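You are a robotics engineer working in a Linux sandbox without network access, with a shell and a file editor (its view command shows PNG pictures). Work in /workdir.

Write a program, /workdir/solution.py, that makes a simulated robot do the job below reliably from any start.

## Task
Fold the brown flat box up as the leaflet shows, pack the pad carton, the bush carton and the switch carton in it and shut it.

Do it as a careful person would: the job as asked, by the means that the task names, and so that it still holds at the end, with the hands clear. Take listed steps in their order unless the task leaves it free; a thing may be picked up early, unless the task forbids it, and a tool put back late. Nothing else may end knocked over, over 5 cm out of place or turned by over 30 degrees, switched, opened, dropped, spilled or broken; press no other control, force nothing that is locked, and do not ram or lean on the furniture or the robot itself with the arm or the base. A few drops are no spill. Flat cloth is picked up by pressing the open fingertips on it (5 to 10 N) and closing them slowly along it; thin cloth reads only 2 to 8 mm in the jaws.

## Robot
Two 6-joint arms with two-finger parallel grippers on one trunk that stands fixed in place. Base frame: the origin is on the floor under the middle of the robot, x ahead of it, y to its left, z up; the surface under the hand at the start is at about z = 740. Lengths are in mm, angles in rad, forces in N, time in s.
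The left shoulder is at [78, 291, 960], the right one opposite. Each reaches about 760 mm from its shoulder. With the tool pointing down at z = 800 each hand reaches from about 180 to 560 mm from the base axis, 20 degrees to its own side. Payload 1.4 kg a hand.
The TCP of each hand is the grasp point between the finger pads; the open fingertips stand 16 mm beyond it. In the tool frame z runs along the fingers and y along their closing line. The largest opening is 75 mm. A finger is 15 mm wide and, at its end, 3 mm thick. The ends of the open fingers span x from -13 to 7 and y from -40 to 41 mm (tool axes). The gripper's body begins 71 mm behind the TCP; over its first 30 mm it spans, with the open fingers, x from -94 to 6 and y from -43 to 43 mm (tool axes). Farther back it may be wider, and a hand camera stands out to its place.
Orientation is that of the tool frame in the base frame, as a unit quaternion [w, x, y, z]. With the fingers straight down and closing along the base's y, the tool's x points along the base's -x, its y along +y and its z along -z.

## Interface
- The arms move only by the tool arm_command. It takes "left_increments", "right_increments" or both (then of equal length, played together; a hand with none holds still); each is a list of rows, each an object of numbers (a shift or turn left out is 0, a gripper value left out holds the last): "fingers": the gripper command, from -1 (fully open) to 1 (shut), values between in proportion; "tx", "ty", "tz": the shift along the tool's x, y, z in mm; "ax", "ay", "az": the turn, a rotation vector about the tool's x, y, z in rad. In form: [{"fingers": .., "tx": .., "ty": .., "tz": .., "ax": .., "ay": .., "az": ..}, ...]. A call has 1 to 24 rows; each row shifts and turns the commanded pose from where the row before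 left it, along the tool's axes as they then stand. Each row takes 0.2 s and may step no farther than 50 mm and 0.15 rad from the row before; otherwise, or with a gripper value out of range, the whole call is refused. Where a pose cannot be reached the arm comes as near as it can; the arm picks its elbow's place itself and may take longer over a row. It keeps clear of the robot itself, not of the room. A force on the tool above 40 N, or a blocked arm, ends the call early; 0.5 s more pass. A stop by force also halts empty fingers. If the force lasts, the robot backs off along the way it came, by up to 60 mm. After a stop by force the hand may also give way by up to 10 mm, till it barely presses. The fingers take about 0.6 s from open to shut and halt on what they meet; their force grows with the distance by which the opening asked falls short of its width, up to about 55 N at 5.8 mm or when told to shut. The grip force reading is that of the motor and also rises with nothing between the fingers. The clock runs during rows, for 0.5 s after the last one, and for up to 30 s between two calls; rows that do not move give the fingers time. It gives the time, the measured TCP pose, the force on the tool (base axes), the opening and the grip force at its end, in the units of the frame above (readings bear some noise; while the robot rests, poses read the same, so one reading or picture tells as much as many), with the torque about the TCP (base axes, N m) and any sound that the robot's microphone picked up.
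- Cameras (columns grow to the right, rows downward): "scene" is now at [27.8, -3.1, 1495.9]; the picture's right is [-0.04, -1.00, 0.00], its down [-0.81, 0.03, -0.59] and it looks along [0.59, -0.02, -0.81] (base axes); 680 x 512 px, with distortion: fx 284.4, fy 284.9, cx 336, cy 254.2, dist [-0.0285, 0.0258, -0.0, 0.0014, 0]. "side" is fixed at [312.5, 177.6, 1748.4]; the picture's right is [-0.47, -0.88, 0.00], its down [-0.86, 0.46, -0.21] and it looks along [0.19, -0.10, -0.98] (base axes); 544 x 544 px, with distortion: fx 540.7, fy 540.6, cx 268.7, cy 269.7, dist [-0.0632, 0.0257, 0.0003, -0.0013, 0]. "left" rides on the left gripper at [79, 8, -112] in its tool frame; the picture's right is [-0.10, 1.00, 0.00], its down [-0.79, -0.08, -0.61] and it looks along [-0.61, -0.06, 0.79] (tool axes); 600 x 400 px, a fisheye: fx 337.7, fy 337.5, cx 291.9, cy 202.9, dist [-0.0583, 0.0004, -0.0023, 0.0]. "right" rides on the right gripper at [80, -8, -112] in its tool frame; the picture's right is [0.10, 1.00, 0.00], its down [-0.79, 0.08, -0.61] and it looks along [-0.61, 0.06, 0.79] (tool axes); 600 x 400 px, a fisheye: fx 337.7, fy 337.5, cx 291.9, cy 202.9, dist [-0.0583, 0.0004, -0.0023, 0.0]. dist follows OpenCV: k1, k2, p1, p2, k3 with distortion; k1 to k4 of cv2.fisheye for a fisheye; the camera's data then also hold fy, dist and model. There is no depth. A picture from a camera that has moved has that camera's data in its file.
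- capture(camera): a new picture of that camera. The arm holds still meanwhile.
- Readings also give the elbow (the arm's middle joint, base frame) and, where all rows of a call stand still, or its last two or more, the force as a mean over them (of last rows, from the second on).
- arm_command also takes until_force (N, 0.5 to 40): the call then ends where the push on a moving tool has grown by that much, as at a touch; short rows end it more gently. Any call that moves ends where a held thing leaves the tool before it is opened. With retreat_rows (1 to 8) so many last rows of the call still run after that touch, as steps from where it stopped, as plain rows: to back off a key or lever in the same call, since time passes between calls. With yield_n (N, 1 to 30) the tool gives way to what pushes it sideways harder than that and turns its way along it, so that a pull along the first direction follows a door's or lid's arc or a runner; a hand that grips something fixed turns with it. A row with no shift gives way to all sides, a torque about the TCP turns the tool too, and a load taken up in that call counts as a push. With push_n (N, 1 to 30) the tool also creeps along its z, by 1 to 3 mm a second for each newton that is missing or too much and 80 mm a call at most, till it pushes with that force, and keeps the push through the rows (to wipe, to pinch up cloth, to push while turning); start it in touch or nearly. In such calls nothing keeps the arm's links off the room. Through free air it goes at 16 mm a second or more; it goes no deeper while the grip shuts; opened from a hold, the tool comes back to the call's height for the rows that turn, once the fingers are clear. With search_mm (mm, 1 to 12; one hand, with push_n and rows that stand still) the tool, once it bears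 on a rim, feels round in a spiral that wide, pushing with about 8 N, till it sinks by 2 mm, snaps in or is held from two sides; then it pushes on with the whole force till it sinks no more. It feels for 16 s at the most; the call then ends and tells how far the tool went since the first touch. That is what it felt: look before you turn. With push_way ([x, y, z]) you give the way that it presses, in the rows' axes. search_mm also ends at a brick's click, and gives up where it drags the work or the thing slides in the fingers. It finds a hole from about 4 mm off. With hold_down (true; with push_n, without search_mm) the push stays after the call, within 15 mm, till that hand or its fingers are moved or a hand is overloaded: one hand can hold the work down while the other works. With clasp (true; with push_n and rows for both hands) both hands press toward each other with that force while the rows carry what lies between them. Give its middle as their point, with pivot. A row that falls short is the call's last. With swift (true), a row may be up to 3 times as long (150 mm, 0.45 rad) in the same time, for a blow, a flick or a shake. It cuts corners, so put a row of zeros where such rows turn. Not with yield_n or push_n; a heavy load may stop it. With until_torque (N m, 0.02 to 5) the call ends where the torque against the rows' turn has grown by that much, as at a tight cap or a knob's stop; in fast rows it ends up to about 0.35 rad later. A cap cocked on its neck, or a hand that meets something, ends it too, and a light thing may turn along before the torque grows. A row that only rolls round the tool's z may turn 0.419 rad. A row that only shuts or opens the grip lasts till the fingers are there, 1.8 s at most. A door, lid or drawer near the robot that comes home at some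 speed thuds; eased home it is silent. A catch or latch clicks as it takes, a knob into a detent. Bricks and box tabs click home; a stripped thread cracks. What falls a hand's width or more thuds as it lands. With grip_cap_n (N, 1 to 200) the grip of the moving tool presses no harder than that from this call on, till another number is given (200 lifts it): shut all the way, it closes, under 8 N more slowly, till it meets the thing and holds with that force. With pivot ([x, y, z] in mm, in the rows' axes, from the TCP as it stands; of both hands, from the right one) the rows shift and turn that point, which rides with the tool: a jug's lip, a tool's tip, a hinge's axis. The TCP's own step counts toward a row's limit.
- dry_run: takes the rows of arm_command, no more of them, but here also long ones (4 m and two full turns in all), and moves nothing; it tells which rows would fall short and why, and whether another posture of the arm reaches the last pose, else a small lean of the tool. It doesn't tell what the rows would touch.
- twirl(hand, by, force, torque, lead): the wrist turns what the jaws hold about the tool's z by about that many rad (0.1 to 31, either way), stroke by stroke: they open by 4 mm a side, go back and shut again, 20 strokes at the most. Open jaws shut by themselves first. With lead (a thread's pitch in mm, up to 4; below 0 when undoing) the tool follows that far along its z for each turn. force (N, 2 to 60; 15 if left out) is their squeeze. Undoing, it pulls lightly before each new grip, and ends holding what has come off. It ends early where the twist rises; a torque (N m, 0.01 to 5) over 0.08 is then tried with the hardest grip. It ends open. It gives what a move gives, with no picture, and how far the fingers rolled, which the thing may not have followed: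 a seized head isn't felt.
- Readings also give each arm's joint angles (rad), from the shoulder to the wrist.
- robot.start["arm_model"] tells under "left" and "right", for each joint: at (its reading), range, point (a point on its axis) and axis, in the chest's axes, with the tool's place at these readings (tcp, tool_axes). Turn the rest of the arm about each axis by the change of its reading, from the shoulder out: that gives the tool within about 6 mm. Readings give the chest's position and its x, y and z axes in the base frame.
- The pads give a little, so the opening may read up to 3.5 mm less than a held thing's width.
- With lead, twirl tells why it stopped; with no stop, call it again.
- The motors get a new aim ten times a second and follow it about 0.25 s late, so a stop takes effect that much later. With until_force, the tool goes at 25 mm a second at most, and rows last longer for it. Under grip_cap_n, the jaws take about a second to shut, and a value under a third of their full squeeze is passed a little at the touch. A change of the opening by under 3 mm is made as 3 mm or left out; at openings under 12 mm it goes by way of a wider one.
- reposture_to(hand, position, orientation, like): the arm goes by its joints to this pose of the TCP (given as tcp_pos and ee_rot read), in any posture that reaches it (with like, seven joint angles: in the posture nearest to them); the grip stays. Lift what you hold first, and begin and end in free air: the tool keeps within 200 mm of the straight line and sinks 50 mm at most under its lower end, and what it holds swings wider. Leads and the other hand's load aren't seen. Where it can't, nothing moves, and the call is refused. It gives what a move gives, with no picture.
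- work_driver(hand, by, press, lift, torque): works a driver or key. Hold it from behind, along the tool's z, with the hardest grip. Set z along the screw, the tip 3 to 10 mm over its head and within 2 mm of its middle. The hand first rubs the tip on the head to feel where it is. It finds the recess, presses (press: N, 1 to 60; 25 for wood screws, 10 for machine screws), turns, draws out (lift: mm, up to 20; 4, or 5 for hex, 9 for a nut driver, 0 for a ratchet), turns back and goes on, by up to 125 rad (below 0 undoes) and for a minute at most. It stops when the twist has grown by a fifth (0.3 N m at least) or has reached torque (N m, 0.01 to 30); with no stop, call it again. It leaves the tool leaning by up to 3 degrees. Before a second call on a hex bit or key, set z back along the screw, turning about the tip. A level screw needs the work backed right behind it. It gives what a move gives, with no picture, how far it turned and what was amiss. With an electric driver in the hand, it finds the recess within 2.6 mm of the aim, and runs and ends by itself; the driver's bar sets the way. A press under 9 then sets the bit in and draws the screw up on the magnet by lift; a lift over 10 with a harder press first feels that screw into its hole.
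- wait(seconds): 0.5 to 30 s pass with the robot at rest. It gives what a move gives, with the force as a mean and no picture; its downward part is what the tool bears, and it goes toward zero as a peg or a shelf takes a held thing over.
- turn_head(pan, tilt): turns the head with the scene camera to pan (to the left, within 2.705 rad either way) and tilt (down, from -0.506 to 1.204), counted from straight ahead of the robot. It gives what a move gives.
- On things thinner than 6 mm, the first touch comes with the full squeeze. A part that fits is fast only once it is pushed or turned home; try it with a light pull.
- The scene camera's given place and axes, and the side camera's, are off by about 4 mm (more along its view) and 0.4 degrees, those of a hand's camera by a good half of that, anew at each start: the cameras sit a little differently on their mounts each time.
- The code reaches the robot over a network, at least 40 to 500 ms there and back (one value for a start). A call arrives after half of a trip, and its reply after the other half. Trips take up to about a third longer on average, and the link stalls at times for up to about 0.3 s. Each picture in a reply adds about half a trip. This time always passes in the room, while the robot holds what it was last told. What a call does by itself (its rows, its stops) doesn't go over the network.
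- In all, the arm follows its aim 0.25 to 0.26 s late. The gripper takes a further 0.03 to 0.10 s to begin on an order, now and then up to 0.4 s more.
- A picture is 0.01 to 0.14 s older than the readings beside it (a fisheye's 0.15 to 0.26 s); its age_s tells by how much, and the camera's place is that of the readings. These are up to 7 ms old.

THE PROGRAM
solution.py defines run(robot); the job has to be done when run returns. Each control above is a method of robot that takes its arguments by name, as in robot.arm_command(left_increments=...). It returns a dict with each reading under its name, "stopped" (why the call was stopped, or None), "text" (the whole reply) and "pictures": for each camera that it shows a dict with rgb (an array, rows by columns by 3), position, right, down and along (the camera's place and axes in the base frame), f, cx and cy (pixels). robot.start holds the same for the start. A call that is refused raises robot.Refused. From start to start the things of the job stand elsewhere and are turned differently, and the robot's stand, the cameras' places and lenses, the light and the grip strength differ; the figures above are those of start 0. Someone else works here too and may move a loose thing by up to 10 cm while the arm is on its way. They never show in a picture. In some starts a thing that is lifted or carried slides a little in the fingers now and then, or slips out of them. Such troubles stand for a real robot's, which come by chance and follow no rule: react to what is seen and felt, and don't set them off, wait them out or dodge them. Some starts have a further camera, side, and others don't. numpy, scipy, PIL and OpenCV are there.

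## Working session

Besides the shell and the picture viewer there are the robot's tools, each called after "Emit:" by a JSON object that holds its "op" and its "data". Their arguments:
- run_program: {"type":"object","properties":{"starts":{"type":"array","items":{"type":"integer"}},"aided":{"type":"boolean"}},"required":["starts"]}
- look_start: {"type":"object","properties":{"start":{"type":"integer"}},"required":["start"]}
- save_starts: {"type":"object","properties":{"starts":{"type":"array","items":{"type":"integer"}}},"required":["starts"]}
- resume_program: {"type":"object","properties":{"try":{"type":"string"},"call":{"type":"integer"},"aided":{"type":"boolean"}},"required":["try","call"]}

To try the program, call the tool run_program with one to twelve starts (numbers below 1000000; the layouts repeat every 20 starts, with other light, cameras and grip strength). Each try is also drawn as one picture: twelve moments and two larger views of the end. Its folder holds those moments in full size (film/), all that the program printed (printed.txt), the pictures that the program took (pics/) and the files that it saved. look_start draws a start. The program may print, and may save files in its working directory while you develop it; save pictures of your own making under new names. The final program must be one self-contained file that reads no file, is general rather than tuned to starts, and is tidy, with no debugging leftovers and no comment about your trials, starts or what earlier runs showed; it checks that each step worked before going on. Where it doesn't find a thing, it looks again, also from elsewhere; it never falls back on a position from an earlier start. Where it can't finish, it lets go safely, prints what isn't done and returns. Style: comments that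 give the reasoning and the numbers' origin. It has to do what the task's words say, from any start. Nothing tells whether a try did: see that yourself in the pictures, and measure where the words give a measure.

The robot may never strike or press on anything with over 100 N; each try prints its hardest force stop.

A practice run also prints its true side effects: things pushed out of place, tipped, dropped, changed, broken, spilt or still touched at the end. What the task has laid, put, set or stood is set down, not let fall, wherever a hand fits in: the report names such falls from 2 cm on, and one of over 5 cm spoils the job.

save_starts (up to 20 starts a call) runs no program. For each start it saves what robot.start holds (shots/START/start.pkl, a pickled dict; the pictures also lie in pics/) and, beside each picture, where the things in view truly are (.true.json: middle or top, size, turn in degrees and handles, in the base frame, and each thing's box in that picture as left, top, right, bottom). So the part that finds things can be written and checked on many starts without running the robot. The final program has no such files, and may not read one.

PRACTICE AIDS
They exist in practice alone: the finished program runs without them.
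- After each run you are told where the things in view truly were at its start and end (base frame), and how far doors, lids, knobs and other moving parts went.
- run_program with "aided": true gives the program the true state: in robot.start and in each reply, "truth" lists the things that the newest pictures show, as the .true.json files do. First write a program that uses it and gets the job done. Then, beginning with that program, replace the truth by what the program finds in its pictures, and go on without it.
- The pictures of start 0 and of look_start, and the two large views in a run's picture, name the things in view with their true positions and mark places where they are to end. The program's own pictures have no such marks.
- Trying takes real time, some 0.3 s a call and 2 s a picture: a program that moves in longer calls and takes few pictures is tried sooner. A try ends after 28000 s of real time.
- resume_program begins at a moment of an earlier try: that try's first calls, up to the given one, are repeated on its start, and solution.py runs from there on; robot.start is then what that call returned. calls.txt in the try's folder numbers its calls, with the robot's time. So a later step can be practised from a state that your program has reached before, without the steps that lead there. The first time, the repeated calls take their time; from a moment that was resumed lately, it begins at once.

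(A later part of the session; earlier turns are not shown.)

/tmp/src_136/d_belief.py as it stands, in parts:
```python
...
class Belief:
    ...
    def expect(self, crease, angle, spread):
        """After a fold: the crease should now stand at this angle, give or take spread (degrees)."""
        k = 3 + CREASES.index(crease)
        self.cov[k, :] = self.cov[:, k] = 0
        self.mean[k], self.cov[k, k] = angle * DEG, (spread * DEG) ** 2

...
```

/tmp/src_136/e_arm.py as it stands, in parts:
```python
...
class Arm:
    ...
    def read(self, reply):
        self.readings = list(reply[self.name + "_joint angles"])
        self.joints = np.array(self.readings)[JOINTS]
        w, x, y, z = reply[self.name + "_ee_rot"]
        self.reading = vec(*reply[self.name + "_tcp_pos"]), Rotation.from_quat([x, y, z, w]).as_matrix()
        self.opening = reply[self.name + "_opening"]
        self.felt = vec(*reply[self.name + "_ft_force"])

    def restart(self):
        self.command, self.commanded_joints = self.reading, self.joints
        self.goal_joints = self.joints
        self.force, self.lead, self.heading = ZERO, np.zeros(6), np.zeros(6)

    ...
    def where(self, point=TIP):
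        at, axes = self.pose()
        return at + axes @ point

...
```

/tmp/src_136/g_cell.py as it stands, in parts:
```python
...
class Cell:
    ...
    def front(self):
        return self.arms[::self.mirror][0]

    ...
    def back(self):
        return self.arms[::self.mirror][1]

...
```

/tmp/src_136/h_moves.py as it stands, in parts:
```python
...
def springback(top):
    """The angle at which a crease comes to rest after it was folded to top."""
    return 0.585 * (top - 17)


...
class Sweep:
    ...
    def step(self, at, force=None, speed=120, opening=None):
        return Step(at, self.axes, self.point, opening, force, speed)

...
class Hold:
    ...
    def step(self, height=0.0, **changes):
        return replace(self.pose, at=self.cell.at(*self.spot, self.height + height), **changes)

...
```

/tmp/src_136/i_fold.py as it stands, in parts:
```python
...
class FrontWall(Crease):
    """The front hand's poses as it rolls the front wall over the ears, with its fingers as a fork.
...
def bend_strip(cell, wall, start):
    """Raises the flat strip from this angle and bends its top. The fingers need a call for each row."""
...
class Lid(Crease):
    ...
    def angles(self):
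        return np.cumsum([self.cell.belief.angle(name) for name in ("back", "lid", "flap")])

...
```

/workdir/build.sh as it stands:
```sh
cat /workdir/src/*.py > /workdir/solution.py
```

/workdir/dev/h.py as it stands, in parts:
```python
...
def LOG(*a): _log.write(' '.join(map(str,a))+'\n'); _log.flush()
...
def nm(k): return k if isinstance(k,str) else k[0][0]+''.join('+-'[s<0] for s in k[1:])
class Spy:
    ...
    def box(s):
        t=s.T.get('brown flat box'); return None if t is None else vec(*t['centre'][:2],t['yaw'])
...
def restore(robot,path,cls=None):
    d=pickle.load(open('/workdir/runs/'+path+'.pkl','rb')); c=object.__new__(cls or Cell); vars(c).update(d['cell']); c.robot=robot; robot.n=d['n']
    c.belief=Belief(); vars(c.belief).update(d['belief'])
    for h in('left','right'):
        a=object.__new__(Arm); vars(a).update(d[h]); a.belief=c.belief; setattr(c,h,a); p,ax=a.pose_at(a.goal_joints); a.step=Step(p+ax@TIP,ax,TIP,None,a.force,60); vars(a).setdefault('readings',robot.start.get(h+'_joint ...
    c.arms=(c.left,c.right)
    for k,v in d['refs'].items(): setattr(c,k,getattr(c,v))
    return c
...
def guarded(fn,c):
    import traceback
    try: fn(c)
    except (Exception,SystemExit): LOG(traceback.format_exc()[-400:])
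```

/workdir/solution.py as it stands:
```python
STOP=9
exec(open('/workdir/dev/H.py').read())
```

```bash
cd /workdir && sh build.sh; grep -n "^== " runs/138_start1058/log.txt; sed -n '/== 4 /,/== 6 /p' runs/138_start1058/log.txt | grep -E "overfold|scan|fold_side|==" | cut -c1-150; sed -n '/== 7 /,$p' runs/138_start1058/log.txt | cut -c1-160 | tail -62
```

```text
1:== 0 find the blank call 0 t 0 real 0
6:== 1 calibrate the left arm call 6 t 6.9 real 12
24:== 2 calibrate the right arm call 31 t 50.2 real 75
42:== 3 make room call 56 t 90.8 real 128
49:== 4 fold up the far side call 59 t 94.0 real 133
114:== 5 fold up the near side call 129 t 219.2 real 320
170:== 6 fold in the front ears call 188 t 331.4 real 468
206:== 7 fold in the back ears call 231 t 448.1 real 677
234:== 8 roll the front wall over call 263 t 541.9 real 860
294:== 9 fold up the back call 331 t 646.5 real 1028
== 4 fold up the far side call 59 t 94.0 real 133
fold_side:83 f e[3,0,-1] o0 L2 F[3,2,-1] #84 
fold_side:94 f e[-1,-1,-1] o50 L2 F[1,0,-1] #103 
overfold_side:50 f e[5,2,-1] o50 L39 F[-8,0,2] #104 s-=10
overfold_side:54 f e[3,1,-5] o50 L39 F[-7,0,0] #105 s-=22
overfold_side:54 f e[-2,0,-5] o50 L45 F[-8,2,0] #106 s-=36
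overfold_side:54 f e[-7,-1,-4] o50 L41 F[-7,0,0] #107 s-=49
overfold_side:54 f e[0,0,1] o50 L40 F[-6,1,3] #108 s-=78
overfold_side:61 f e[10,6,-3] o50 L41 F[-5,1,2] #109 s-=112
overfold_side:61 f e[9,6,-5] o50 L38 F[-5,2,1] #110 s-=130
overfold_side:61 f e[3,6,0] o50 L37 F[-5,1,3] #111 s-=135
overfold_side:65 f e[1,6,0] o50 L55 F[-5,0,5] #112 e-+=-3 e--=-3
overfold_side:65 f e[0,7,0] o50 L69 F[-3,2,9] #113 s-=138 e-+=-6 e--=-6
overfold_side:65 f e[0,8,0] o50 L82 F[-3,1,9] #114 s-=140 e-+=-12 e--=-12
overfold_side:65 f e[0,8,0] o50 L94 F[-5,0,11] #115 s-=142 e-+=-16 e--=-16
overfold_side:65 f e[2,9,-1] o50 L105 F[-8,3,11] #116 e-+=-20 e--=-20
overfold_side:69 f e[3,-1,-4] o50 L10 F[-2,2,-1] #118 box [332, 22, 741] -177.0 t0 s-=88 e-+=-14 e--=-14
   scan {'s-': (90, 87.9)}
   scan {'e-+': (-14, -14.4)}
   scan {'e--': (-14, -14.4)}
== 5 fold up the near side call 129 t 219.2 real 320
fold_side:83 f e[2,-1,-3] o0 L6 F[-1,-1,-1] #141 
fold_side:94 f e[-1,-3,-3] o50 L4 F[-1,2,-1] #162 
overfold_side:50 f e[-6,-3,1] o51 L43 F[7,-1,-1] #163 
overfold_side:54 f e[-4,-2,-4] o50 L38 F[4,0,-4] #164 s+=25
overfold_side:54 f e[2,-3,-7] o50 L38 F[4,2,-3] #165 s+=35
overfold_side:54 f e[8,-4,-7] o51 L35 F[6,-1,0] #166 s+=47
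overfold_side:54 f e[4,-3,-1] o50 L36 F[6,-2,2] #167 s+=74
overfold_side:61 f e[-4,4,1] o50 L30 F[5,0,0] #168 s+=100
overfold_side:61 f e[-5,5,1] o50 L20 F[5,0,2] #169 s+=119
overfold_side:61 f e[-6,5,2] o50 L15 F[4,1,3] #170 s+=134
overfold_side:65 f e[-4,5,2] o50 L22 F[4,1,6] #171 s+=136 e++=-3 e+-=-3
overfold_side:65 f e[-3,4,2] o50 L27 F[6,0,6] #172 s+=138 e++=-6 e+-=-7
overfold_side:65 f e[-3,5,1] o50 L33 F[5,1,9] #173 s+=140 e++=-11 e+-=-11
overfold_side:65 f e[-3,5,1] o50 L37 F[5,1,10] #174 s+=142 e++=-16 e+-=-16
overfold_side:65 f e[-3,5,1] o50 L47 F[6,1,13] #175 s+=144 e++=-21 e+-=-21
overfold_side:69 f e[2,-2,-3] o50 L8 F[-1,0,-2] #177 s+=88 e++=-14 e+-=-14
   scan {'s+': (90, 87.6)}
   scan {'e++': (-14, -13.7)}
   scan {'e+-': (-20, -13.7)}
== 6 fold in the front ears call 188 t 331.4 real 468
   fit p261 211 dbox [-1.5  4.7] -0.1
== 8 roll the front wall over call 263 t 541.9 real 860
drag:272 f e[1,0,1] o0 L6 F[2,-2,0] b e[0,-1,0] o0 L5 F[1,0,0] #264 
   fit p265 172 dbox [-2.6  4.5] -0.2
drag:276 f e[0,2,0] o0 L28 F[-2,1,13] b e[-1,-1,1] o0 L23 F[1,3,11] #267 
drag:284 f e[0,-3,1] o0 L29 F[0,-4,8] b e[-9,-2,1] o0 L44 F[-5,-2,12] #268 box [374, 0, 741] -179.0 t0 
drag:292 f e[0,-1,1] o0 L29 F[-1,-3,10] b e[-4,0,1] o0 L56 F[-5,-2,12] #269 box [371, -3, 742] -180.0 t0 
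drag:294 f e[2,-3,-1] o0 L7 F[0,0,-3] b e[2,1,-2] o0 L7 F[2,0,-1] #270 
   fit p271 181 dbox [-1.4  5.7] 0.7
   fit p273 212 dbox [-1.4  5.5] 0.7
fold_front:214 f e[2,0,0] o0 L2 F[2,2,-2] #275 
__init__:91 b e[-2,-1,2] o0 L3 F[0,1,2] #276 
flick:170 f e[1,-1,-1] o40 L5 F[1,1,1] #277 
   fit p278 103 dbox [-2.6  3.8] 0.5
touch_bench:122 f e[1,-2,1] o40 L11 F[0,-1,7] #280 
press:100 b e[0,0,1] o0 L104 F[0,0,21] #281 box [371, -3, 741] -180.0 t0 
lift:149 f e[2,0,0] o40 L24 F[-2,-4,1] #282 
lift:154 f e[1,0,-1] o40 L24 F[-3,-4,-2] #283 
lift:154 f e[0,-1,-1] o40 L30 F[0,-5,-2] #284 front=3
lift:163 f e[3,-1,0] o40 L4 F[-1,2,0] #285 front=1
flick:177 f e[2,-1,2] o40 L11 F[1,-2,5] #286 
lift:149 f e[1,0,1] o40 L24 F[2,-5,-1] #287 
lift:154 f e[0,0,-2] o40 L29 F[0,-5,-2] #288 front=4 top=2
lift:154 f e[0,1,0] o40 L31 F[-2,-5,0] #289 front=10 top=6 inner=5
lift:154 f e[0,1,-1] o40 L30 F[0,-5,-2] #290 front=15 top=10 inner=9
lift:154 f e[0,2,-1] o40 L29 F[-1,-4,0] #291 front=23
lift:154 f e[-1,2,-1] o40 L27 F[0,-4,0] #292 front=30
lift:154 f e[-1,3,-1] o40 L24 F[0,-3,0] #293 front=39
lift:154 f e[-1,5,-1] o40 L17 F[2,-3,1] #294 front=48
lift:163 f e[6,-1,-3] o40 L4 F[0,0,0] #295 front=20 top=1 inner=1
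bend_strip:166 f e[2,-2,-1] o4 L10 F[2,-3,0] #296 front=74 top=7 inner=6
bend_strip:171 f e[1,1,0] o4 L12 F[4,-3,1] #297 front=89
bend_strip:171 f e[1,-2,-1] o44 L11 F[-2,-2,2] #298 top=12 inner=10
bend_strip:171 f e[1,-2,3] o46 L15 F[0,-4,5] #299 top=25 inner=13 e--=92
bend_strip:171 f e[1,1,3] o44 L30 F[-1,-1,7] #300 top=51
bend_strip:171 f e[2,0,-3] o38 L41 F[-1,1,7] #301 front=87 top=94 inner=11 s+=90 e--=89
seat_tabs:184 f e[4,0,-6] o45 L19 F[0,-1,4] #302 front=90 top=97
seat_tabs:184 f e[4,0,-3] o41 L12 F[-1,-3,5] #303 inner=14
seat_tabs:184 f e[4,0,-1] o39 L13 F[2,-6,4] #304 inner=19
seat_tabs:184 b e[1,-2,1] o0 L104 F[1,1,22] #308 box [371, -2, 741] -180.0 t0 inner=35 e+-=91
seat_tabs:184 f e[4,-1,-1] o33 L25 F[2,-7,4] #309 
seat_tabs:184 f e[4,-1,-1] o33 L25 F[2,-7,4] #309 
seat_tabs:184 b e[1,-2,1] o0 L105 F[0,1,20] #313 box [369, 0, 741] -180.0 t0 inner=50
seat_tabs:184 f e[5,-4,-1] o28 L45 F[2,-9,4] #314 
seat_tabs:184 f e[5,-4,-1] o28 L45 F[2,-9,4] #314 
seat_tabs:187 f e[5,-2,1] o30 L33 F[1,-8,1] #315 box [369, 0, 741] 180.0 t0 inner=54
seat_tabs:187 f e[4,-1,1] o32 L25 F[1,-6,0] #316 inner=59
seat_tabs:187 f e[3,1,3] o27 L23 F[-1,-3,2] #317 box [369, -1, 742] 180.0 t1 top=86 inner=76 e+-=92 e--=92
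   ! 318 heard: click, click
seat_tabs:187 b e[1,-1,1] o0 L104 F[1,0,20] #321 box [369, -1, 741] 180.0 t0 top=80 inner=99 e+-=90 e--=90
seat_tabs:187 f e[1,1,3] o21 L27 F[1,-5,3] #322 
seat_tabs:187 f e[1,1,3] o21 L27 F[1,-5,3] #322 
seat_tabs:188 f e[1,0,4] o15 L23 F[-1,-3,3] #323 box [369, -2, 741] 180.0 t0 
seat_tabs:198 f e[1,-1,1] o12 L23 F[-1,-4,3] #324 top=82
seat_tabs:198 f e[1,-1,-5] o9 L17 F[-2,-1,4] #325 top=84 inner=97
seat_tabs:198 f e[2,-1,-6] o9 L25 F[-1,-3,9] #326 
seat_tabs:198 f e[1,-2,-7] o9 L31 F[3,-5,-4] #327 
fold_front:232 f e[2,-3,-4] o30 L10 F[1,-1,-2] #328 
leave:105 b e[1,0,0] o0 L4 F[0,0,0] #329 
check_front:244 f e[1,-1,-1] o30 L1 F[3,1,-1] b e[2,-1,-1] o0 L3 F[2,-1,-2] #330 
   fit p331 273 dbox [-0.4  4.3] -0.1
== 9 fold up the back call 331 t 646.5 real 1028
```

```bash
cd /workdir && cat > dev/x295.py <<'E'
exec(open('/workdir/dev/H.py').read())
def run(robot):
    global CELL,print
    def print(*a): LOG('PRINT',*a)
    spy=Spy(robot); spy.pics=0; spy.t=0
    CELL=c=restore(spy,'138_start1058/ck8'); c.read(robot.start); c.index=8
    for a in c.arms: a.restart()
    spy.capture(camera='scene')
    b=spy.box(); c.belief.mean[:3]=b[0]-2.6,b[1]+3.8,b[2]*DEG
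    LOG({nm(k):v for k,v in spy.angles().items()})
    LOG({n:t.get('now') for n,t in spy.T.items() if 'now' in t})
    for k,v in spy.angles().items(): c.belief.expect(k,v,1)
    wall=FrontWall(c)
    exec(open('/workdir/dev/x295v.py').read(),globals())
    guarded(lambda c: variant(c,wall),c)
E
cat > dev/x295v.py <<'E'
def variant(c,wall):
    bend_strip(c,wall,springback(55)-4)
    c.robot.capture(camera='scene')
    LOG({n:t.get('now') for n,t in c.robot.T.items() if 'now' in t})
E
echo "exec(open('/workdir/dev/x295.py').read())" > solution.py
```

```text
(no output)
```

Emit:
{"op": "resume_program", "data": {"try": "137_start1058", "call": 295, "aided": true}}

```text
start 1058: the program ran to its end; ended at 603 s after 8 calls; force stops 0; side effects: kit box is still touched; kit box inner is still touched; picture: runs/139_start1058/film.png
truly, at the start (base frame, mm): brown flat box middle [399.0, -122.0, 741.0], turned -163.0 degrees; pad carton middle [372.0, 364.0, 748.0], turned 118.0 degrees; brown flat box inside top [399.0, -123.0, 743.0], turned -163.0 degrees; bush carton middle [519.0, -498.0, 750.0], turned -134.0 degrees; switch carton middle [660.0, -454.0, 751.0], turned 147.0 degrees; brown flat box inner wall middle [354.0, 26.0, 741.0], turned to -0.0 degrees (shut 90.0, open 0.0); brown flat box right front ear middle [249.0, -66.0, 741.0], turned to -0.0 degrees (shut 90.0, open 0.0); brown flat box wall top middle [362.0, -1.0, 741.0], turned to -0.0 degrees (shut 90.0, open 0.0); brown flat box front wall middle [370.0, -29.0, 741.0], turned to -0.0 degrees (shut 90.0, open 0.0); brown flat box right side middle [277.0, -159.0, 741.0], turned to 0.0 degrees (shut 90.0, open 0.0); brown flat box left front ear middle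 [492.0, 9.0, 741.0], turned to -0.0 degrees (shut 90.0, open 0.0); brown flat box right lid wing middle [344.0, -340.0, 741.0], turned to 0.0 degrees (shut 90.0, open 0.0); brown flat box left side middle [520.0, -85.0, 741.0], turned to 0.0 degrees (shut 90.0, open 0.0); brown flat box right back ear middle [306.0, -251.0, 741.0], turned to 0.0 degrees (shut 90.0, open 0.0); brown flat box back wall middle [427.0, -215.0, 741.0], turned to -0.0 degrees (shut 90.0, open 0.0); brown flat box lid flap middle [480.0, -386.0, 741.0], turned to 0.0 degrees (shut 90.0, open 0.0)
truly, at the end (base frame, mm): brown flat box middle [369.0, -4.0, 741.0], turned 180.0 degrees; pad carton middle [372.0, 364.0, 748.0], turned 118.0 degrees; brown flat box inside top [369.0, -5.0, 743.0], turned 180.0 degrees; bush carton middle [519.0, -498.0, 750.0], turned -134.0 degrees; switch carton middle [660.0, -454.0, 751.0], turned 147.0 degrees; brown flat box wall top middle [370.0, 67.0, 793.0], turned to 87.1 degrees (shut 90.0, open 0.0); brown flat box front wall middle [370.0, 69.0, 767.0], turned to 87.4 degrees (shut 90.0, open 0.0); brown flat box inner wall middle [370.0, 39.0, 791.0], turned to 11.0 degrees (shut 90.0, open 0.0); brown flat box back wall middle [369.0, -101.0, 741.0], turned to 0.1 degrees (shut 90.0, open 0.0); brown flat box right back ear middle [296.0, -71.0, 767.0], turned to 90.0 degrees (shut 90.0, open 0.0); brown flat box right front ear middle [297.0, 62.0, 767.0], turned to 96.7 degrees (shut 90.0, open 0.0); brown flat box left back ear middle [443.0, -71.0, 768.0], turned to 91.3 degrees (shut 90.0, open 0.0); brown flat box left front ear middle [442.0, 63.0, 768.0], turned to 91.7 degrees (shut 90.0, open 0.0); brown flat box right side middle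 [267.0, -3.0, 767.0], turned to 89.1 degrees (shut 90.0, open 0.0); brown flat box left side middle [471.0, -4.0, 767.0], turned to 88.6 degrees (shut 90.0, open 0.0); brown flat box lid middle [368.0, -193.0, 742.0], turned to -0.1 degrees (shut 90.0, open 0.0)
truly, parts that move: brown flat box inner wall turns from 90 (shut) to 0 (open) degrees: -0 at the start, -0 to 12.5 on the way, 11 at the end; brown flat box right front ear turns from 90 (shut) to 0 (open) degrees: -0 at the start, -25.1 to 166.1 on the way, 96.7 at the end; brown flat box wall top turns from 90 (shut) to 0 (open) degrees: -0 at the start, -0.2 to 87.1 on the way, 87.1 at the end; brown flat box front wall turns from 90 (shut) to 0 (open) degrees: -0 at the start, -5.6 to 90.8 on the way, 87.4 at the end; brown flat box right side turns from 90 (shut) to 0 (open) degrees: 0 at the start, 0 to 145.2 on the way, 89.1 at the end; brown flat box left front ear turns from 90 (shut) to 0 (open) degrees: -0 at the start, -27.9 to 154.9 on the way, 91.7 at the end; brown flat box right lid wing turns from 90 (shut) to 0 (open) degrees: 0 at the start, 0 to 0.3 on the way, 0.2 at the end; brown flat box left side turns from 90 (shut) to 0 (open) degrees: 0 at the start, 0 to 146.7 on the way, 88.6 at the end
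```

```bash
cd /workdir; cut -c1-600 runs/139*/log.txt
```

```text
{'front': 19.7, 'top': 1.3, 'inner': 1.3, 'back': 0.1, 'lid': -0.1, 's+': 86.1, 's-': 87.9, 'e++': 90.0, 'e+-': 92.9, 'e-+': 91.3, 'e--': 90.0}
{'brown flat box inner wall': 1.3, 'brown flat box back wall': 0.1, 'brown flat box wall top': 1.3, 'brown flat box right back ear': 90.0, 'brown flat box left back ear': 91.3, 'brown flat box front wall': 19.7, 'brown flat box right side': 86.1, 'brown flat box left side': 87.9, 'brown flat box left front ear': 90.0, 'brown flat box right front ear': 92.9, 'brown flat box lid': -0.1}
bend_strip:166 f e[4,-4,1] o4 L13 F[2,-3,1] #265 box [369, -3, 741] 180.0 t0 front=72 top=7 inner=6 s+=86 s-=88 e++=90 e+-=93 e-+=91 e--=90 pad[372, 364, 748, 118, 0] bush[519, -498, 750, -134, 0] switch[660, -454, 751, 147, 0]
bend_strip:171 f e[3,-1,1] o4 L15 F[4,-3,2] #266 front=87
bend_strip:171 f e[2,-3,-2] o44 L13 F[-2,-1,1] #267 front=91 top=10 inner=8 e--=92
bend_strip:171 f e[2,-6,1] o46 L15 F[0,-3,7] #268 top=21 inner=12 e+-=97 e--=97
bend_strip:171 f e[2,-3,4] o44 L29 F[0,-1,8] #269 box [369, -4, 741] 180.0 t0 top=44
bend_strip:171 f e[3,-1,-1] o38 L42 F[-1,0,8] #270 front=87 top=87 s+=89 e--=92
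{'brown flat box inner wall': 11.1, 'brown flat box back wall': 0.1, 'brown flat box wall top': 87.0, 'brown flat box right back ear': 90.0, 'brown flat box left back ear': 91.3, 'brown flat box front wall': 87.4, 'brown flat box right side': 89.0, 'brown flat box left side': 88.6, 'brown flat box left front ear': 91.7, 'brown flat box right front ear': 96.7, 'brown flat box lid': -0.1}
```

```bash
cd /workdir && cat > dev/x295v.py <<'E'
def variant(c,wall):
    c.belief.mean[1]-=4
    bend_strip(c,wall,springback(55)-4)
E
```

```text
(no output)
```

Emit:
{"op": "resume_program", "data": {"try": "137_start1058", "call": 295, "aided": true}}

```text
start 1058: the program ran to its end; ended at 603 s after 7 calls; force stops 0; side effects: kit box is still touched; kit box inner is still touched; picture: runs/140_start1058/film.png
truly, at the start (base frame, mm): brown flat box middle [399.0, -122.0, 741.0], turned -163.0 degrees; pad carton middle [372.0, 364.0, 748.0], turned 118.0 degrees; brown flat box inside top [399.0, -123.0, 743.0], turned -163.0 degrees; bush carton middle [519.0, -498.0, 750.0], turned -134.0 degrees; switch carton middle [660.0, -454.0, 751.0], turned 147.0 degrees; brown flat box inner wall middle [354.0, 26.0, 741.0], turned to -0.0 degrees (shut 90.0, open 0.0); brown flat box right front ear middle [249.0, -66.0, 741.0], turned to -0.0 degrees (shut 90.0, open 0.0); brown flat box wall top middle [362.0, -1.0, 741.0], turned to -0.0 degrees (shut 90.0, open 0.0); brown flat box front wall middle [370.0, -29.0, 741.0], turned to -0.0 degrees (shut 90.0, open 0.0); brown flat box right side middle [277.0, -159.0, 741.0], turned to 0.0 degrees (shut 90.0, open 0.0); brown flat box left front ear middle [492.0, 9.0, 741.0],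 turned to -0.0 degrees (shut 90.0, open 0.0); brown flat box right lid wing middle [344.0, -340.0, 741.0], turned to 0.0 degrees (shut 90.0, open 0.0); brown flat box left side middle [520.0, -85.0, 741.0], turned to 0.0 degrees (shut 90.0, open 0.0); brown flat box right back ear middle [306.0, -251.0, 741.0], turned to 0.0 degrees (shut 90.0, open 0.0); brown flat box back wall middle [427.0, -215.0, 741.0], turned to -0.0 degrees (shut 90.0, open 0.0); brown flat box lid flap middle [480.0, -386.0, 741.0], turned to 0.0 degrees (shut 90.0, open 0.0)
truly, at the end (base frame, mm): brown flat box middle [369.0, -4.0, 741.0], turned 180.0 degrees; pad carton middle [372.0, 364.0, 748.0], turned 118.0 degrees; brown flat box inside top [369.0, -5.0, 743.0], turned 180.0 degrees; bush carton middle [519.0, -498.0, 750.0], turned -134.0 degrees; switch carton middle [660.0, -454.0, 751.0], turned 147.0 degrees; brown flat box wall top middle [370.0, 68.0, 792.0], turned to 94.7 degrees (shut 90.0, open 0.0); brown flat box front wall middle [370.0, 70.0, 767.0], turned to 86.5 degrees (shut 90.0, open 0.0); brown flat box inner wall middle [370.0, 40.0, 787.0], turned to 11.8 degrees (shut 90.0, open 0.0); brown flat box back wall middle [369.0, -101.0, 741.0], turned to 0.1 degrees (shut 90.0, open 0.0); brown flat box right back ear middle [297.0, -71.0, 766.0], turned to 90.0 degrees (shut 90.0, open 0.0); brown flat box right front ear middle [298.0, 63.0, 766.0], turned to 94.6 degrees (shut 90.0, open 0.0); brown flat box left front ear middle [442.0, 64.0, 767.0], turned to 90.0 degrees (shut 90.0, open 0.0); brown flat box left back ear middle [442.0, -71.0, 767.0], turned to 91.3 degrees (shut 90.0, open 0.0); brown flat box right side middle [268.0, -3.0, 767.0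], turned to 91.0 degrees (shut 90.0, open 0.0); brown flat box left side middle [471.0, -4.0, 767.0], turned to 90.0 degrees (shut 90.0, open 0.0); brown flat box lid middle [368.0, -193.0, 742.0], turned to -0.1 degrees (shut 90.0, open 0.0)
truly, parts that move: brown flat box inner wall turns from 90 (shut) to 0 (open) degrees: -0 at the start, -0 to 12.9 on the way, 11.8 at the end; brown flat box right front ear turns from 90 (shut) to 0 (open) degrees: -0 at the start, -0 to 96 on the way, 94.6 at the end; brown flat box wall top turns from 90 (shut) to 0 (open) degrees: -0 at the start, -0 to 94.7 on the way, 94.7 at the end; brown flat box front wall turns from 90 (shut) to 0 (open) degrees: -0 at the start, -0 to 90.8 on the way, 86.5 at the end; brown flat box right side turns from 90 (shut) to 0 (open) degrees: 0 at the start, 0 to 91 on the way, 91 at the end; brown flat box left front ear turns from 90 (shut) to 0 (open) degrees: -0 at the start, -0 to 96.2 on the way, 90 at the end; brown flat box right lid wing turns from 90 (shut) to 0 (open) degrees: 0 at the start, 0 to 0 on the way, 0 at the end; brown flat box left side turns from 90 (shut) to 0 (open) degrees: 0 at the start, 0 to 90 on the way, 90 at the end
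```

```bash
cd /workdir; tail -n +3 runs/140*/log.txt | cut -c1-130
```

```text
bend_strip:166 f e[2,-4,-1] o4 L12 F[2,-3,0] #265 box [369, -3, 741] 180.0 t0 front=75 top=7 inner=6 s+=86 s-=88 e++=90 e+-=93 e-+
bend_strip:171 f e[1,-1,0] o4 L14 F[4,-3,0] #266 front=90
bend_strip:171 f e[1,-5,-2] o44 L15 F[-3,-2,2] #267 top=12 inner=10 e--=93
bend_strip:171 f e[1,-5,2] o46 L15 F[0,-3,7] #268 box [369, -4, 741] 180.0 t0 top=27 inner=13 e+-=96 e--=96
bend_strip:171 f e[1,0,2] o44 L28 F[0,0,7] #269 top=56
bend_strip:171 f e[2,-3,-4] o38 L39 F[-1,0,7] #270 front=86 top=95 s+=91 s-=90 e--=90
```

```bash
cd /workdir && cat > dev/x295v.py <<'E'
def variant(c,wall):
    wall.spot=(0,-71.5,CARD/2-6)
    c.belief.mean[1]-=2
    bend_strip(c,wall,springback(55)-4)
E
```

```text
(no output)
```

Emit:
{"op": "resume_program", "data": {"try": "137_start1058", "call": 295, "aided": true}}

```text
start 1058: the program ran to its end; ended at 602 s after 7 calls; force stops 0; side effects: kit box is still touched; kit box inner is still touched; picture: runs/141_start1058/film.png
truly, at the start (base frame, mm): brown flat box middle [399.0, -122.0, 741.0], turned -163.0 degrees; pad carton middle [372.0, 364.0, 748.0], turned 118.0 degrees; brown flat box inside top [399.0, -123.0, 743.0], turned -163.0 degrees; bush carton middle [519.0, -498.0, 750.0], turned -134.0 degrees; switch carton middle [660.0, -454.0, 751.0], turned 147.0 degrees; brown flat box inner wall middle [354.0, 26.0, 741.0], turned to -0.0 degrees (shut 90.0, open 0.0); brown flat box right front ear middle [249.0, -66.0, 741.0], turned to -0.0 degrees (shut 90.0, open 0.0); brown flat box wall top middle [362.0, -1.0, 741.0], turned to -0.0 degrees (shut 90.0, open 0.0); brown flat box front wall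 middle [370.0, -29.0, 741.0], turned to -0.0 degrees (shut 90.0, open 0.0); brown flat box right side middle [277.0, -159.0, 741.0], turned to 0.0 degrees (shut 90.0, open 0.0); brown flat box left front ear middle [492.0, 9.0, 741.0], turned to -0.0 degrees (shut 90.0, open 0.0); brown flat box right lid wing middle [344.0, -340.0, 741.0], turned to 0.0 degrees (shut 90.0, open 0.0); brown flat box left side middle [520.0, -85.0, 741.0], turned to 0.0 degrees (shut 90.0, open 0.0); brown flat box right back ear middle [306.0, -251.0, 741.0], turned to 0.0 degrees (shut 90.0, open 0.0); brown flat box back wall middle [427.0, -215.0, 741.0], turned to -0.0 degrees (shut 90.0, open 0.0); brown flat box lid flap middle [480.0, -386.0, 741.0], turned to 0.0 degrees (shut 90.0, open 0.0)
truly, at the end (base frame, mm): brown flat box middle [369.0, -4.0, 741.0], turned 180.0 degrees; pad carton middle [372.0, 364.0, 748.0], turned 118.0 degrees; brown flat box inside top [369.0, -5.0, 743.0], turned 180.0 degrees; bush carton middle [519.0, -498.0, 750.0], turned -134.0 degrees; switch carton middle [660.0, -454.0, 751.0], turned 147.0 degrees; brown flat box wall top middle [370.0, 65.0, 792.0], turned to 95.3 degrees (shut 90.0, open 0.0); brown flat box front wall middle [370.0, 68.0, 767.0], turned to 89.2 degrees (shut 90.0, open 0.0); brown flat box inner wall middle [370.0, 38.0, 785.0], turned to 11.9 degrees (shut 90.0, open 0.0); brown flat box back wall middle [369.0, -101.0, 741.0], turned to 0.1 degrees (shut 90.0, open 0.0); brown flat box right front ear middle [298.0, 61.0, 766.0], turned to 96.9 degrees (shut 90.0, open 0.0); brown flat box right back ear middle [297.0, -71.0, 766.0], turned to 90.0 degrees (shut 90.0, open 0.0); brown flat box left front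 ear middle [442.0, 63.0, 767.0], turned to 92.5 degrees (shut 90.0, open 0.0); brown flat box left back ear middle [442.0, -71.0, 767.0], turned to 91.3 degrees (shut 90.0, open 0.0); brown flat box right side middle [269.0, -3.0, 767.0], turned to 91.5 degrees (shut 90.0, open 0.0); brown flat box left side middle [471.0, -4.0, 767.0], turned to 90.0 degrees (shut 90.0, open 0.0); brown flat box lid middle [368.0, -193.0, 742.0], turned to -0.1 degrees (shut 90.0, open 0.0)
truly, parts that move: brown flat box inner wall turns from 90 (shut) to 0 (open) degrees: -0 at the start, -0 to 12.6 on the way, 11.9 at the end; brown flat box right front ear turns from 90 (shut) to 0 (open) degrees: -0 at the start, -0 to 98.3 on the way, 96.9 at the end; brown flat box wall top turns from 90 (shut) to 0 (open) degrees: -0 at the start, -0 to 95.3 on the way, 95.3 at the end; brown flat box front wall turns from 90 (shut) to 0 (open) degrees: -0 at the start, -0 to 90.9 on the way, 89.2 at the end; brown flat box right side turns from 90 (shut) to 0 (open) degrees: 0 at the start, 0 to 91.5 on the way, 91.5 at the end; brown flat box left front ear turns from 90 (shut) to 0 (open) degrees: -0 at the start, -0 to 98.9 on the way, 92.5 at the end; brown flat box right lid wing turns from 90 (shut) to 0 (open) degrees: 0 at the start, 0 to 0 on the way, 0 at the end; brown flat box left side turns from 90 (shut) to 0 (open) degrees: 0 at the start, 0 to 90 on the way, 90 at the end
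```

```bash
cd /workdir; tail -n +3 runs/141*/log.txt | cut -c1-130; sed -n 294,320p runs/137_start1058/calls.txt | tr '\n' ';'; echo; sed -n 294,320p runs/138_start1058/calls.txt | tr '\n' ';'
```

```text
bend_strip:166 f e[3,-5,0] o4 L13 F[2,-3,0] #265 box [369, -3, 741] 180.0 t0 front=73 top=6 inner=5 s+=86 s-=88 e++=90 e+-=93 e-+=
bend_strip:171 f e[3,-2,1] o4 L15 F[3,-3,2] #266 front=90
bend_strip:171 f e[2,-5,0] o44 L15 F[-2,-2,2] #267 top=11 inner=9 e--=94
bend_strip:171 f e[3,-5,3] o46 L16 F[-1,-3,7] #268 box [369, -4, 741] 180.0 t0 top=30 inner=13 e+-=98 e--=99
bend_strip:171 f e[3,-1,4] o44 L29 F[1,-1,7] #269 top=61
bend_strip:171 f e[2,-1,0] o38 L43 F[0,0,9] #270 top=95 s+=92 s-=90 e--=92
294 590.5 s arm_command;295 592.0 s arm_command;296 596.0 s arm_command;297 596.9 s arm_command;298 598.4 s arm_command;299 599.8 s arm_command;300 601.2 s arm_command;301 602.6 s arm_command;302 603.7 s arm_command;303 604.8 s arm_command;304 605.9 s arm_command;305 607.1 s arm_command;306 608.2 s arm_command;307 609.3 s arm_command;308 610.4 s arm_command;309 611.8 s arm_command;310 613.2 s arm_command;311 614.8 s arm_command;312 617.5 s arm_command;313 620.4 s arm_command;314 623.2 s arm_command;315 625.7 s arm_command;316 628.5 s arm_command;317 629.4 s arm_command;318 629.6 s capture;319 633.1 s arm_command;320 634.3 s wait;
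294 591.0 s arm_command;295 592.4 s arm_command;296 596.3 s arm_command;297 597.2 s arm_command;298 598.6 s arm_command;299 599.6 s arm_command;300 601.0 s arm_command;301 602.5 s arm_command;302 604.2 s arm_command;303 605.8 s arm_command;304 606.9 s arm_command;305 608.5 s arm_command;306 609.4 s reposture_to;307 610.3 s reposture_to;308 612.2 s arm_command;309 613.5 s arm_command;310 615.0 s arm_command;311 615.9 s reposture_to;312 616.8 s reposture_to;313 618.7 s arm_command;314 620.1 s arm_command;315 621.2 s arm_command;316 622.8 s arm_command;317 623.7 s arm_command;318 625.2 s arm_command;319 626.1 s reposture_to;320 627.1 s reposture_to;
```

```bash
cd /workdir && cat > dev/x295v.py <<'E'
def variant(c,wall):
    tip=c.front.where(wall.step(*wall.BEND[1],outer=False).point)-wall.hinge
    LOG('inner tip out,up,along',tip@wall.way(),tip[2],tip@c.way(1,0),'opening',c.front.opening,'felt',c.front.felt,'back',c.back.where()-c.at(0,0),c.back.felt,c.robot.box())
    c.robot.capture(camera='left'); c.robot.capture(camera='right'); c.robot.capture(camera='side')
E
```

```text
(no output)
```

Emit:
{"op": "resume_program", "data": {"try": "137_start1058", "call": 298, "aided": true}}

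```text
start 1058: the program ran to its end; ended at 600 s after 4 calls; force stops 0; side effects: kit box is still touched; kit box inner is still touched; picture: runs/142_start1058/film.png
truly, at the start (base frame, mm): brown flat box middle [399.0, -122.0, 741.0], turned -163.0 degrees; pad carton middle [372.0, 364.0, 748.0], turned 118.0 degrees; brown flat box inside top [399.0, -123.0, 743.0], turned -163.0 degrees; bush carton middle [519.0, -498.0, 750.0], turned -134.0 degrees; switch carton middle [660.0, -454.0, 751.0], turned 147.0 degrees; brown flat box inner wall middle [354.0, 26.0, 741.0], turned to -0.0 degrees (shut 90.0, open 0.0); brown flat box right front ear middle [249.0, -66.0, 741.0], turned to -0.0 degrees (shut 90.0, open 0.0); brown flat box wall top middle [362.0, -1.0, 741.0], turned to -0.0 degrees (shut 90.0, open 0.0); brown flat box front wall middle [370.0, -29.0, 741.0], turned to -0.0 degrees (shut 90.0, open 0.0); brown flat box right side middle [277.0, -159.0, 741.0], turned to 0.0 degrees (shut 90.0, open 0.0); brown flat box left front ear middle [492.0, 9.0, 741.0], turned to -0.0 degrees (shut 90.0, open 0.0); brown flat box right lid wing middle [344.0, -340.0, 741.0], turned to 0.0 degrees (shut 90.0, open 0.0); brown flat box left side middle [520.0, -85.0, 741.0], turned to 0.0 degrees (shut 90.0, open 0.0); brown flat box right back ear middle [306.0, -251.0, 741.0], turned to 0.0 degrees (shut 90.0, open 0.0); brown flat box back wall middle [427.0, -215.0, 741.0], turned to -0.0 degrees (shut 90.0, open 0.0); brown flat box lid flap middle [480.0, -386.0, 741.0], turned to 0.0 degrees (shut 90.0, open 0.0)
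truly, at the end (base frame, mm): brown flat box middle [369.0, -3.0, 741.0], turned 180.0 degrees; pad carton middle [372.0, 364.0, 748.0], turned 118.0 degrees; brown flat box inside top [369.0, -5.0, 743.0], turned 180.0 degrees; bush carton middle [519.0, -498.0, 750.0], turned -134.0 degrees; switch carton middle [660.0, -454.0, 751.0], turned 147.0 degrees; brown flat box inner wall middle [370.0, 58.0, 823.0], turned to 8.3 degrees (shut 90.0, open 0.0); brown flat box wall top middle [370.0, 67.0, 796.0], turned to 9.9 degrees (shut 90.0, open 0.0); brown flat box back wall middle [369.0, -101.0, 741.0], turned to 0.1 degrees (shut 90.0, open 0.0); brown flat box front wall middle [370.0, 68.0, 767.0], turned to 90.6 degrees (shut 90.0, open 0.0); brown flat box right back ear middle [294.0, -71.0, 769.0], turned to 90.0 degrees (shut 90.0, open 0.0); brown flat box left back ear middle [443.0, -71.0, 768.0], turned to 91.3 degrees (shut 90.0, open 0.0); brown flat box left front ear middle [443.0, 63.0, 768.0], turned to 92.6 degrees (shut 90.0, open 0.0); brown flat box right front ear middle [296.0, 63.0, 769.0], turned to 93.0 degrees (shut 90.0, open 0.0); brown flat box right side middle [266.0, -3.0, 767.0], turned to 86.0 degrees (shut 90.0, open 0.0); brown flat box left side middle [472.0, -4.0, 767.0], turned to 87.7 degrees (shut 90.0, open 0.0); brown flat box lid middle [368.0, -193.0, 742.0], turned to -0.1 degrees (shut 90.0, open 0.0)
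truly, parts that move: brown flat box inner wall turns from 90 (shut) to 0 (open) degrees: -0 at the start, -0 to 8.3 on the way, 8.3 at the end; brown flat box right front ear turns from 90 (shut) to 0 (open) degrees: -0 at the start, -0 to 93 on the way, 93 at the end; brown flat box wall top turns from 90 (shut) to 0 (open) degrees: -0 at the start, -0 to 9.9 on the way, 9.9 at the end; brown flat box front wall turns from 90 (shut) to 0 (open) degrees: -0 at the start, -0 to 90.6 on the way, 90.6 at the end; brown flat box right side turns from 90 (shut) to 0 (open) degrees: 0 at the start, 0 to 86.1 on the way, 86 at the end; brown flat box left front ear turns from 90 (shut) to 0 (open) degrees: -0 at the start, -0 to 92.6 on the way, 92.6 at the end; brown flat box right lid wing turns from 90 (shut) to 0 (open) degrees: 0 at the start, 0 to 0 on the way, 0 at the end; brown flat box left side turns from 90 (shut) to 0 (open) degrees: 0 at the start, 0 to 87.9 on the way, 87.7 at the end
```

```bash
cd /workdir; cat runs/142*/log.txt | cut -c1-330; ls runs/142*/pics
```

```text
{'front': 90.6, 'top': 9.9, 'inner': 8.3, 'back': 0.1, 'lid': -0.1, 's+': 86.0, 's-': 87.7, 'e++': 90.0, 'e+-': 93.0, 'e-+': 91.3, 'e--': 92.6}
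{'brown flat box inner wall': 8.3, 'brown flat box wall top': 9.9, 'brown flat box back wall': 0.1, 'brown flat box front wall': 90.6, 'brown flat box right back ear': 90.0, 'brown flat box left back ear': 91.3, 'brown flat box left front ear': 92.6, 'brown flat box right front ear': 93.0, 'brown flat box right side': 86.0, 'bro
inner tip out,up,along -8.124845102133051 84.01040073712943 -1.754329559650956 opening 43.6 felt [1.5 1.6 0.6] back [ -1.8 -46.9  -1.5] [-0.7 -0.7 20.6] [369.  -3. 180.]
346_scene.json
346_scene.png
347_left.json
347_left.png
348_right.json
348_right.png
349_side.json
349_side.png
```

```bash
cd /workdir && cat > dev/x295v.py <<'E'
def variant(c,wall):
    for row in wall.BEND[2:3]:
        tip=c.front.where(wall.step(*row,outer=False).point)-wall.hinge
    LOG('inner tip out,up,along',tip@wall.way(),tip[2],tip@c.way(1,0),'opening',c.front.opening,'felt',c.front.felt,'back',c.back.where()-c.at(0,0),c.back.felt,c.robot.box())
E
```

```text
(no output)
```

Emit:
{"op": "resume_program", "data": {"try": "137_start1058", "call": 299, "aided": true}}

```text
start 1058: the program ran to its end; ended at 600 s after 1 calls; force stops 0; side effects: kit box is still touched; kit box inner is still touched; picture: runs/143_start1058/film.png
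truly, at the start (base frame, mm): brown flat box middle [399.0, -122.0, 741.0], turned -163.0 degrees; pad carton middle [372.0, 364.0, 748.0], turned 118.0 degrees; brown flat box inside top [399.0, -123.0, 743.0], turned -163.0 degrees; bush carton middle [519.0, -498.0, 750.0], turned -134.0 degrees; switch carton middle [660.0, -454.0, 751.0], turned 147.0 degrees; brown flat box inner wall middle [354.0, 26.0, 741.0], turned to -0.0 degrees (shut 90.0, open 0.0); brown flat box right front ear middle [249.0, -66.0, 741.0], turned to -0.0 degrees (shut 90.0, open 0.0); brown flat box wall top middle [362.0, -1.0, 741.0], turned to -0.0 degrees (shut 90.0, open 0.0); brown flat box front wall middle [370.0, -29.0, 741.0], turned to -0.0 degrees (shut 90.0, open 0.0); brown flat box right side middle [277.0, -159.0, 741.0], turned to 0.0 degrees (shut 90.0, open 0.0); brown flat box left front ear middle [492.0, 9.0, 741.0], turned to -0.0 degrees (shut 90.0, open 0.0); brown flat box right lid wing middle [344.0, -340.0, 741.0], turned to 0.0 degrees (shut 90.0, open 0.0); brown flat box left side middle [520.0, -85.0, 741.0], turned to 0.0 degrees (shut 90.0, open 0.0); brown flat box right back ear middle [306.0, -251.0, 741.0], turned to 0.0 degrees (shut 90.0, open 0.0); brown flat box back wall middle [427.0, -215.0, 741.0], turned to -0.0 degrees (shut 90.0, open 0.0); brown flat box lid flap middle [480.0, -386.0, 741.0], turned to 0.0 degrees (shut 90.0, open 0.0)
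truly, at the end (base frame, mm): brown flat box middle [369.0, -4.0, 741.0], turned 180.0 degrees; pad carton middle [372.0, 364.0, 748.0], turned 118.0 degrees; brown flat box inside top [369.0, -5.0, 743.0], turned 180.0 degrees; bush carton middle [519.0, -498.0, 750.0], turned -134.0 degrees; switch carton middle [660.0, -454.0, 751.0], turned 147.0 degrees; brown flat box wall top middle [370.0, 66.0, 796.0], turned to 12.1 degrees (shut 90.0, open 0.0); brown flat box inner wall middle [370.0, 57.0, 823.0], turned to 7.8 degrees (shut 90.0, open 0.0); brown flat box front wall middle [370.0, 68.0, 767.0], turned to 91.0 degrees (shut 90.0, open 0.0); brown flat box back wall middle [369.0, -101.0, 741.0], turned to 0.1 degrees (shut 90.0, open 0.0); brown flat box right back ear middle [294.0, -71.0, 769.0], turned to 90.0 degrees (shut 90.0, open 0.0); brown flat box left back ear middle [443.0, -71.0, 768.0], turned to 91.3 degrees (shut 90.0, open 0.0); brown flat box right front ear middle [295.0, 59.0, 769.0], turned to 101.6 degrees (shut 90.0, open 0.0); brown flat box left front ear middle [444.0, 58.0, 768.0], turned to 103.0 degrees (shut 90.0, open 0.0); brown flat box right side middle [266.0, -3.0, 767.0], turned to 85.8 degrees (shut 90.0, open 0.0); brown flat box left side middle [472.0, -4.0, 767.0], turned to 87.5 degrees (shut 90.0, open 0.0); brown flat box lid middle [368.0, -193.0, 742.0], turned to -0.1 degrees (shut 90.0, open 0.0)
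truly, parts that move: brown flat box inner wall turns from 90 (shut) to 0 (open) degrees: -0 at the start, -0 to 8.3 on the way, 7.8 at the end; brown flat box right front ear turns from 90 (shut) to 0 (open) degrees: -0 at the start, -0 to 101.6 on the way, 101.6 at the end; brown flat box wall top turns from 90 (shut) to 0 (open) degrees: -0 at the start, -0 to 12.1 on the way, 12.1 at the end; brown flat box front wall turns from 90 (shut) to 0 (open) degrees: -0 at the start, -0 to 91 on the way, 91 at the end; brown flat box right side turns from 90 (shut) to 0 (open) degrees: 0 at the start, 0 to 86.1 on the way, 85.8 at the end; brown flat box left front ear turns from 90 (shut) to 0 (open) degrees: -0 at the start, -0 to 103 on the way, 103 at the end; brown flat box right lid wing turns from 90 (shut) to 0 (open) degrees: 0 at the start, 0 to 0 on the way, 0 at the end; brown flat box left side turns from 90 (shut) to 0 (open) degrees: 0 at the start, 0 to 87.9 on the way, 87.5 at the end
```

Emit:
{"op": "resume_program", "data": {"try": "137_start1058", "call": 300, "aided": true}}

```text
start 1058: the program ran to its end; ended at 602 s after 1 calls; force stops 0; side effects: kit box is still touched; kit box roll is still touched; picture: runs/144_start1058/film.png
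truly, at the start (base frame, mm): brown flat box middle [399.0, -122.0, 741.0], turned -163.0 degrees; pad carton middle [372.0, 364.0, 748.0], turned 118.0 degrees; brown flat box inside top [399.0, -123.0, 743.0], turned -163.0 degrees; bush carton middle [519.0, -498.0, 750.0], turned -134.0 degrees; switch carton middle [660.0, -454.0, 751.0], turned 147.0 degrees; brown flat box inner wall middle [354.0, 26.0, 741.0], turned to -0.0 degrees (shut 90.0, open 0.0); brown flat box right front ear middle [249.0, -66.0, 741.0], turned to -0.0 degrees (shut 90.0, open 0.0); brown flat box wall top middle [362.0, -1.0, 741.0], turned to -0.0 degrees (shut 90.0, open 0.0); brown flat box front wall middle [370.0, -29.0, 741.0], turned to -0.0 degrees (shut 90.0, open 0.0); brown flat box right side middle [277.0, -159.0, 741.0], turned to 0.0 degrees (shut 90.0, open 0.0); brown flat box left front ear middle [492.0, 9.0, 741.0], turned to -0.0 degrees (shut 90.0, open 0.0); brown flat box right lid wing middle [344.0, -340.0, 741.0], turned to 0.0 degrees (shut 90.0, open 0.0); brown flat box left side middle [520.0, -85.0, 741.0], turned to 0.0 degrees (shut 90.0, open 0.0); brown flat box right back ear middle [306.0, -251.0, 741.0], turned to 0.0 degrees (shut 90.0, open 0.0); brown flat box back wall middle [427.0, -215.0, 741.0], turned to -0.0 degrees (shut 90.0, open 0.0); brown flat box lid flap middle [480.0, -386.0, 741.0], turned to 0.0 degrees (shut 90.0, open 0.0)
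truly, at the end (base frame, mm): brown flat box middle [369.0, -4.0, 741.0], turned 180.0 degrees; pad carton middle [372.0, 364.0, 748.0], turned 118.0 degrees; brown flat box inside top [369.0, -5.0, 743.0], turned 180.0 degrees; bush carton middle [519.0, -498.0, 750.0], turned -134.0 degrees; switch carton middle [660.0, -454.0, 751.0], turned 147.0 degrees; brown flat box wall top middle [370.0, 67.0, 796.0], turned to 4.3 degrees (shut 90.0, open 0.0); brown flat box inner wall middle [370.0, 63.0, 824.0], turned to 1.1 degrees (shut 90.0, open 0.0); brown flat box front wall middle [370.0, 67.0, 767.0], turned to 91.2 degrees (shut 90.0, open 0.0); brown flat box back wall middle [369.0, -101.0, 741.0], turned to 0.1 degrees (shut 90.0, open 0.0); brown flat box right back ear middle [294.0, -71.0, 769.0], turned to 90.0 degrees (shut 90.0, open 0.0); brown flat box left back ear middle [443.0, -71.0, 768.0], turned to 91.3 degrees (shut 90.0, open 0.0); brown flat box right front ear middle [294.0, 58.0, 769.0], turned to 104.5 degrees (shut 90.0, open 0.0); brown flat box left front ear middle [444.0, 56.0, 768.0], turned to 107.1 degrees (shut 90.0, open 0.0); brown flat box right side middle [266.0, -3.0, 767.0], turned to 85.6 degrees (shut 90.0, open 0.0); brown flat box left side middle [472.0, -4.0, 767.0], turned to 87.4 degrees (shut 90.0, open 0.0); brown flat box lid middle [368.0, -193.0, 742.0], turned to -0.1 degrees (shut 90.0, open 0.0)
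truly, parts that move: brown flat box inner wall turns from 90 (shut) to 0 (open) degrees: -0 at the start, -0 to 8.3 on the way, 1.1 at the end; brown flat box right front ear turns from 90 (shut) to 0 (open) degrees: -0 at the start, -0 to 104.5 on the way, 104.5 at the end; brown flat box wall top turns from 90 (shut) to 0 (open) degrees: -0 at the start, -0 to 12.1 on the way, 4.3 at the end; brown flat box front wall turns from 90 (shut) to 0 (open) degrees: -0 at the start, -0 to 91.2 on the way, 91.2 at the end; brown flat box right side turns from 90 (shut) to 0 (open) degrees: 0 at the start, 0 to 86.1 on the way, 85.6 at the end; brown flat box left front ear turns from 90 (shut) to 0 (open) degrees: -0 at the start, -0 to 107.1 on the way, 107.1 at the end; brown flat box right lid wing turns from 90 (shut) to 0 (open) degrees: 0 at the start, 0 to 0 on the way, 0 at the end; brown flat box left side turns from 90 (shut) to 0 (open) degrees: 0 at the start, 0 to 87.9 on the way, 87.4 at the end
```

```bash
cd /workdir; for r in 143 144; do sed -n '1p;3p' runs/$r*/log.txt | cut -c1-330; done
```

```text
{'front': 91.0, 'top': 12.1, 'inner': 7.8, 'back': 0.1, 'lid': -0.1, 's+': 85.8, 's-': 87.5, 'e++': 90.0, 'e+-': 101.6, 'e-+': 91.3, 'e--': 103.0}
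inner tip out,up,along -3.3818416689076827 65.87893118622662 0.1874571330222348 opening 46.4 felt [0.8 5.9 4.5] back [ -1.8 -46.   -1.6] [-0.6 -0.6 20.4] [369.  -4. 180.]
{'front': 91.2, 'top': 4.3, 'inner': 1.1, 'back': 0.1, 'lid': -0.1, 's+': 85.6, 's-': 87.4, 'e++': 90.0, 'e+-': 104.5, 'e-+': 91.3, 'e--': 107.0}
inner tip out,up,along -0.7839555075107826 55.64759008604176 0.9350917181991462 opening 43.2 felt [0.1 7.5 9.3] back [ -1.8 -46.   -1.6] [-0.5 -0.7 20.3] [369.  -4. 180.]
```

```bash
cd /workdir && cat > dev/x295v.py <<'E'
def variant(c,wall):
    c.belief.mean[1]+=4
    bend_strip(c,wall,springback(55)-4)
E
```

```text
(no output)
```

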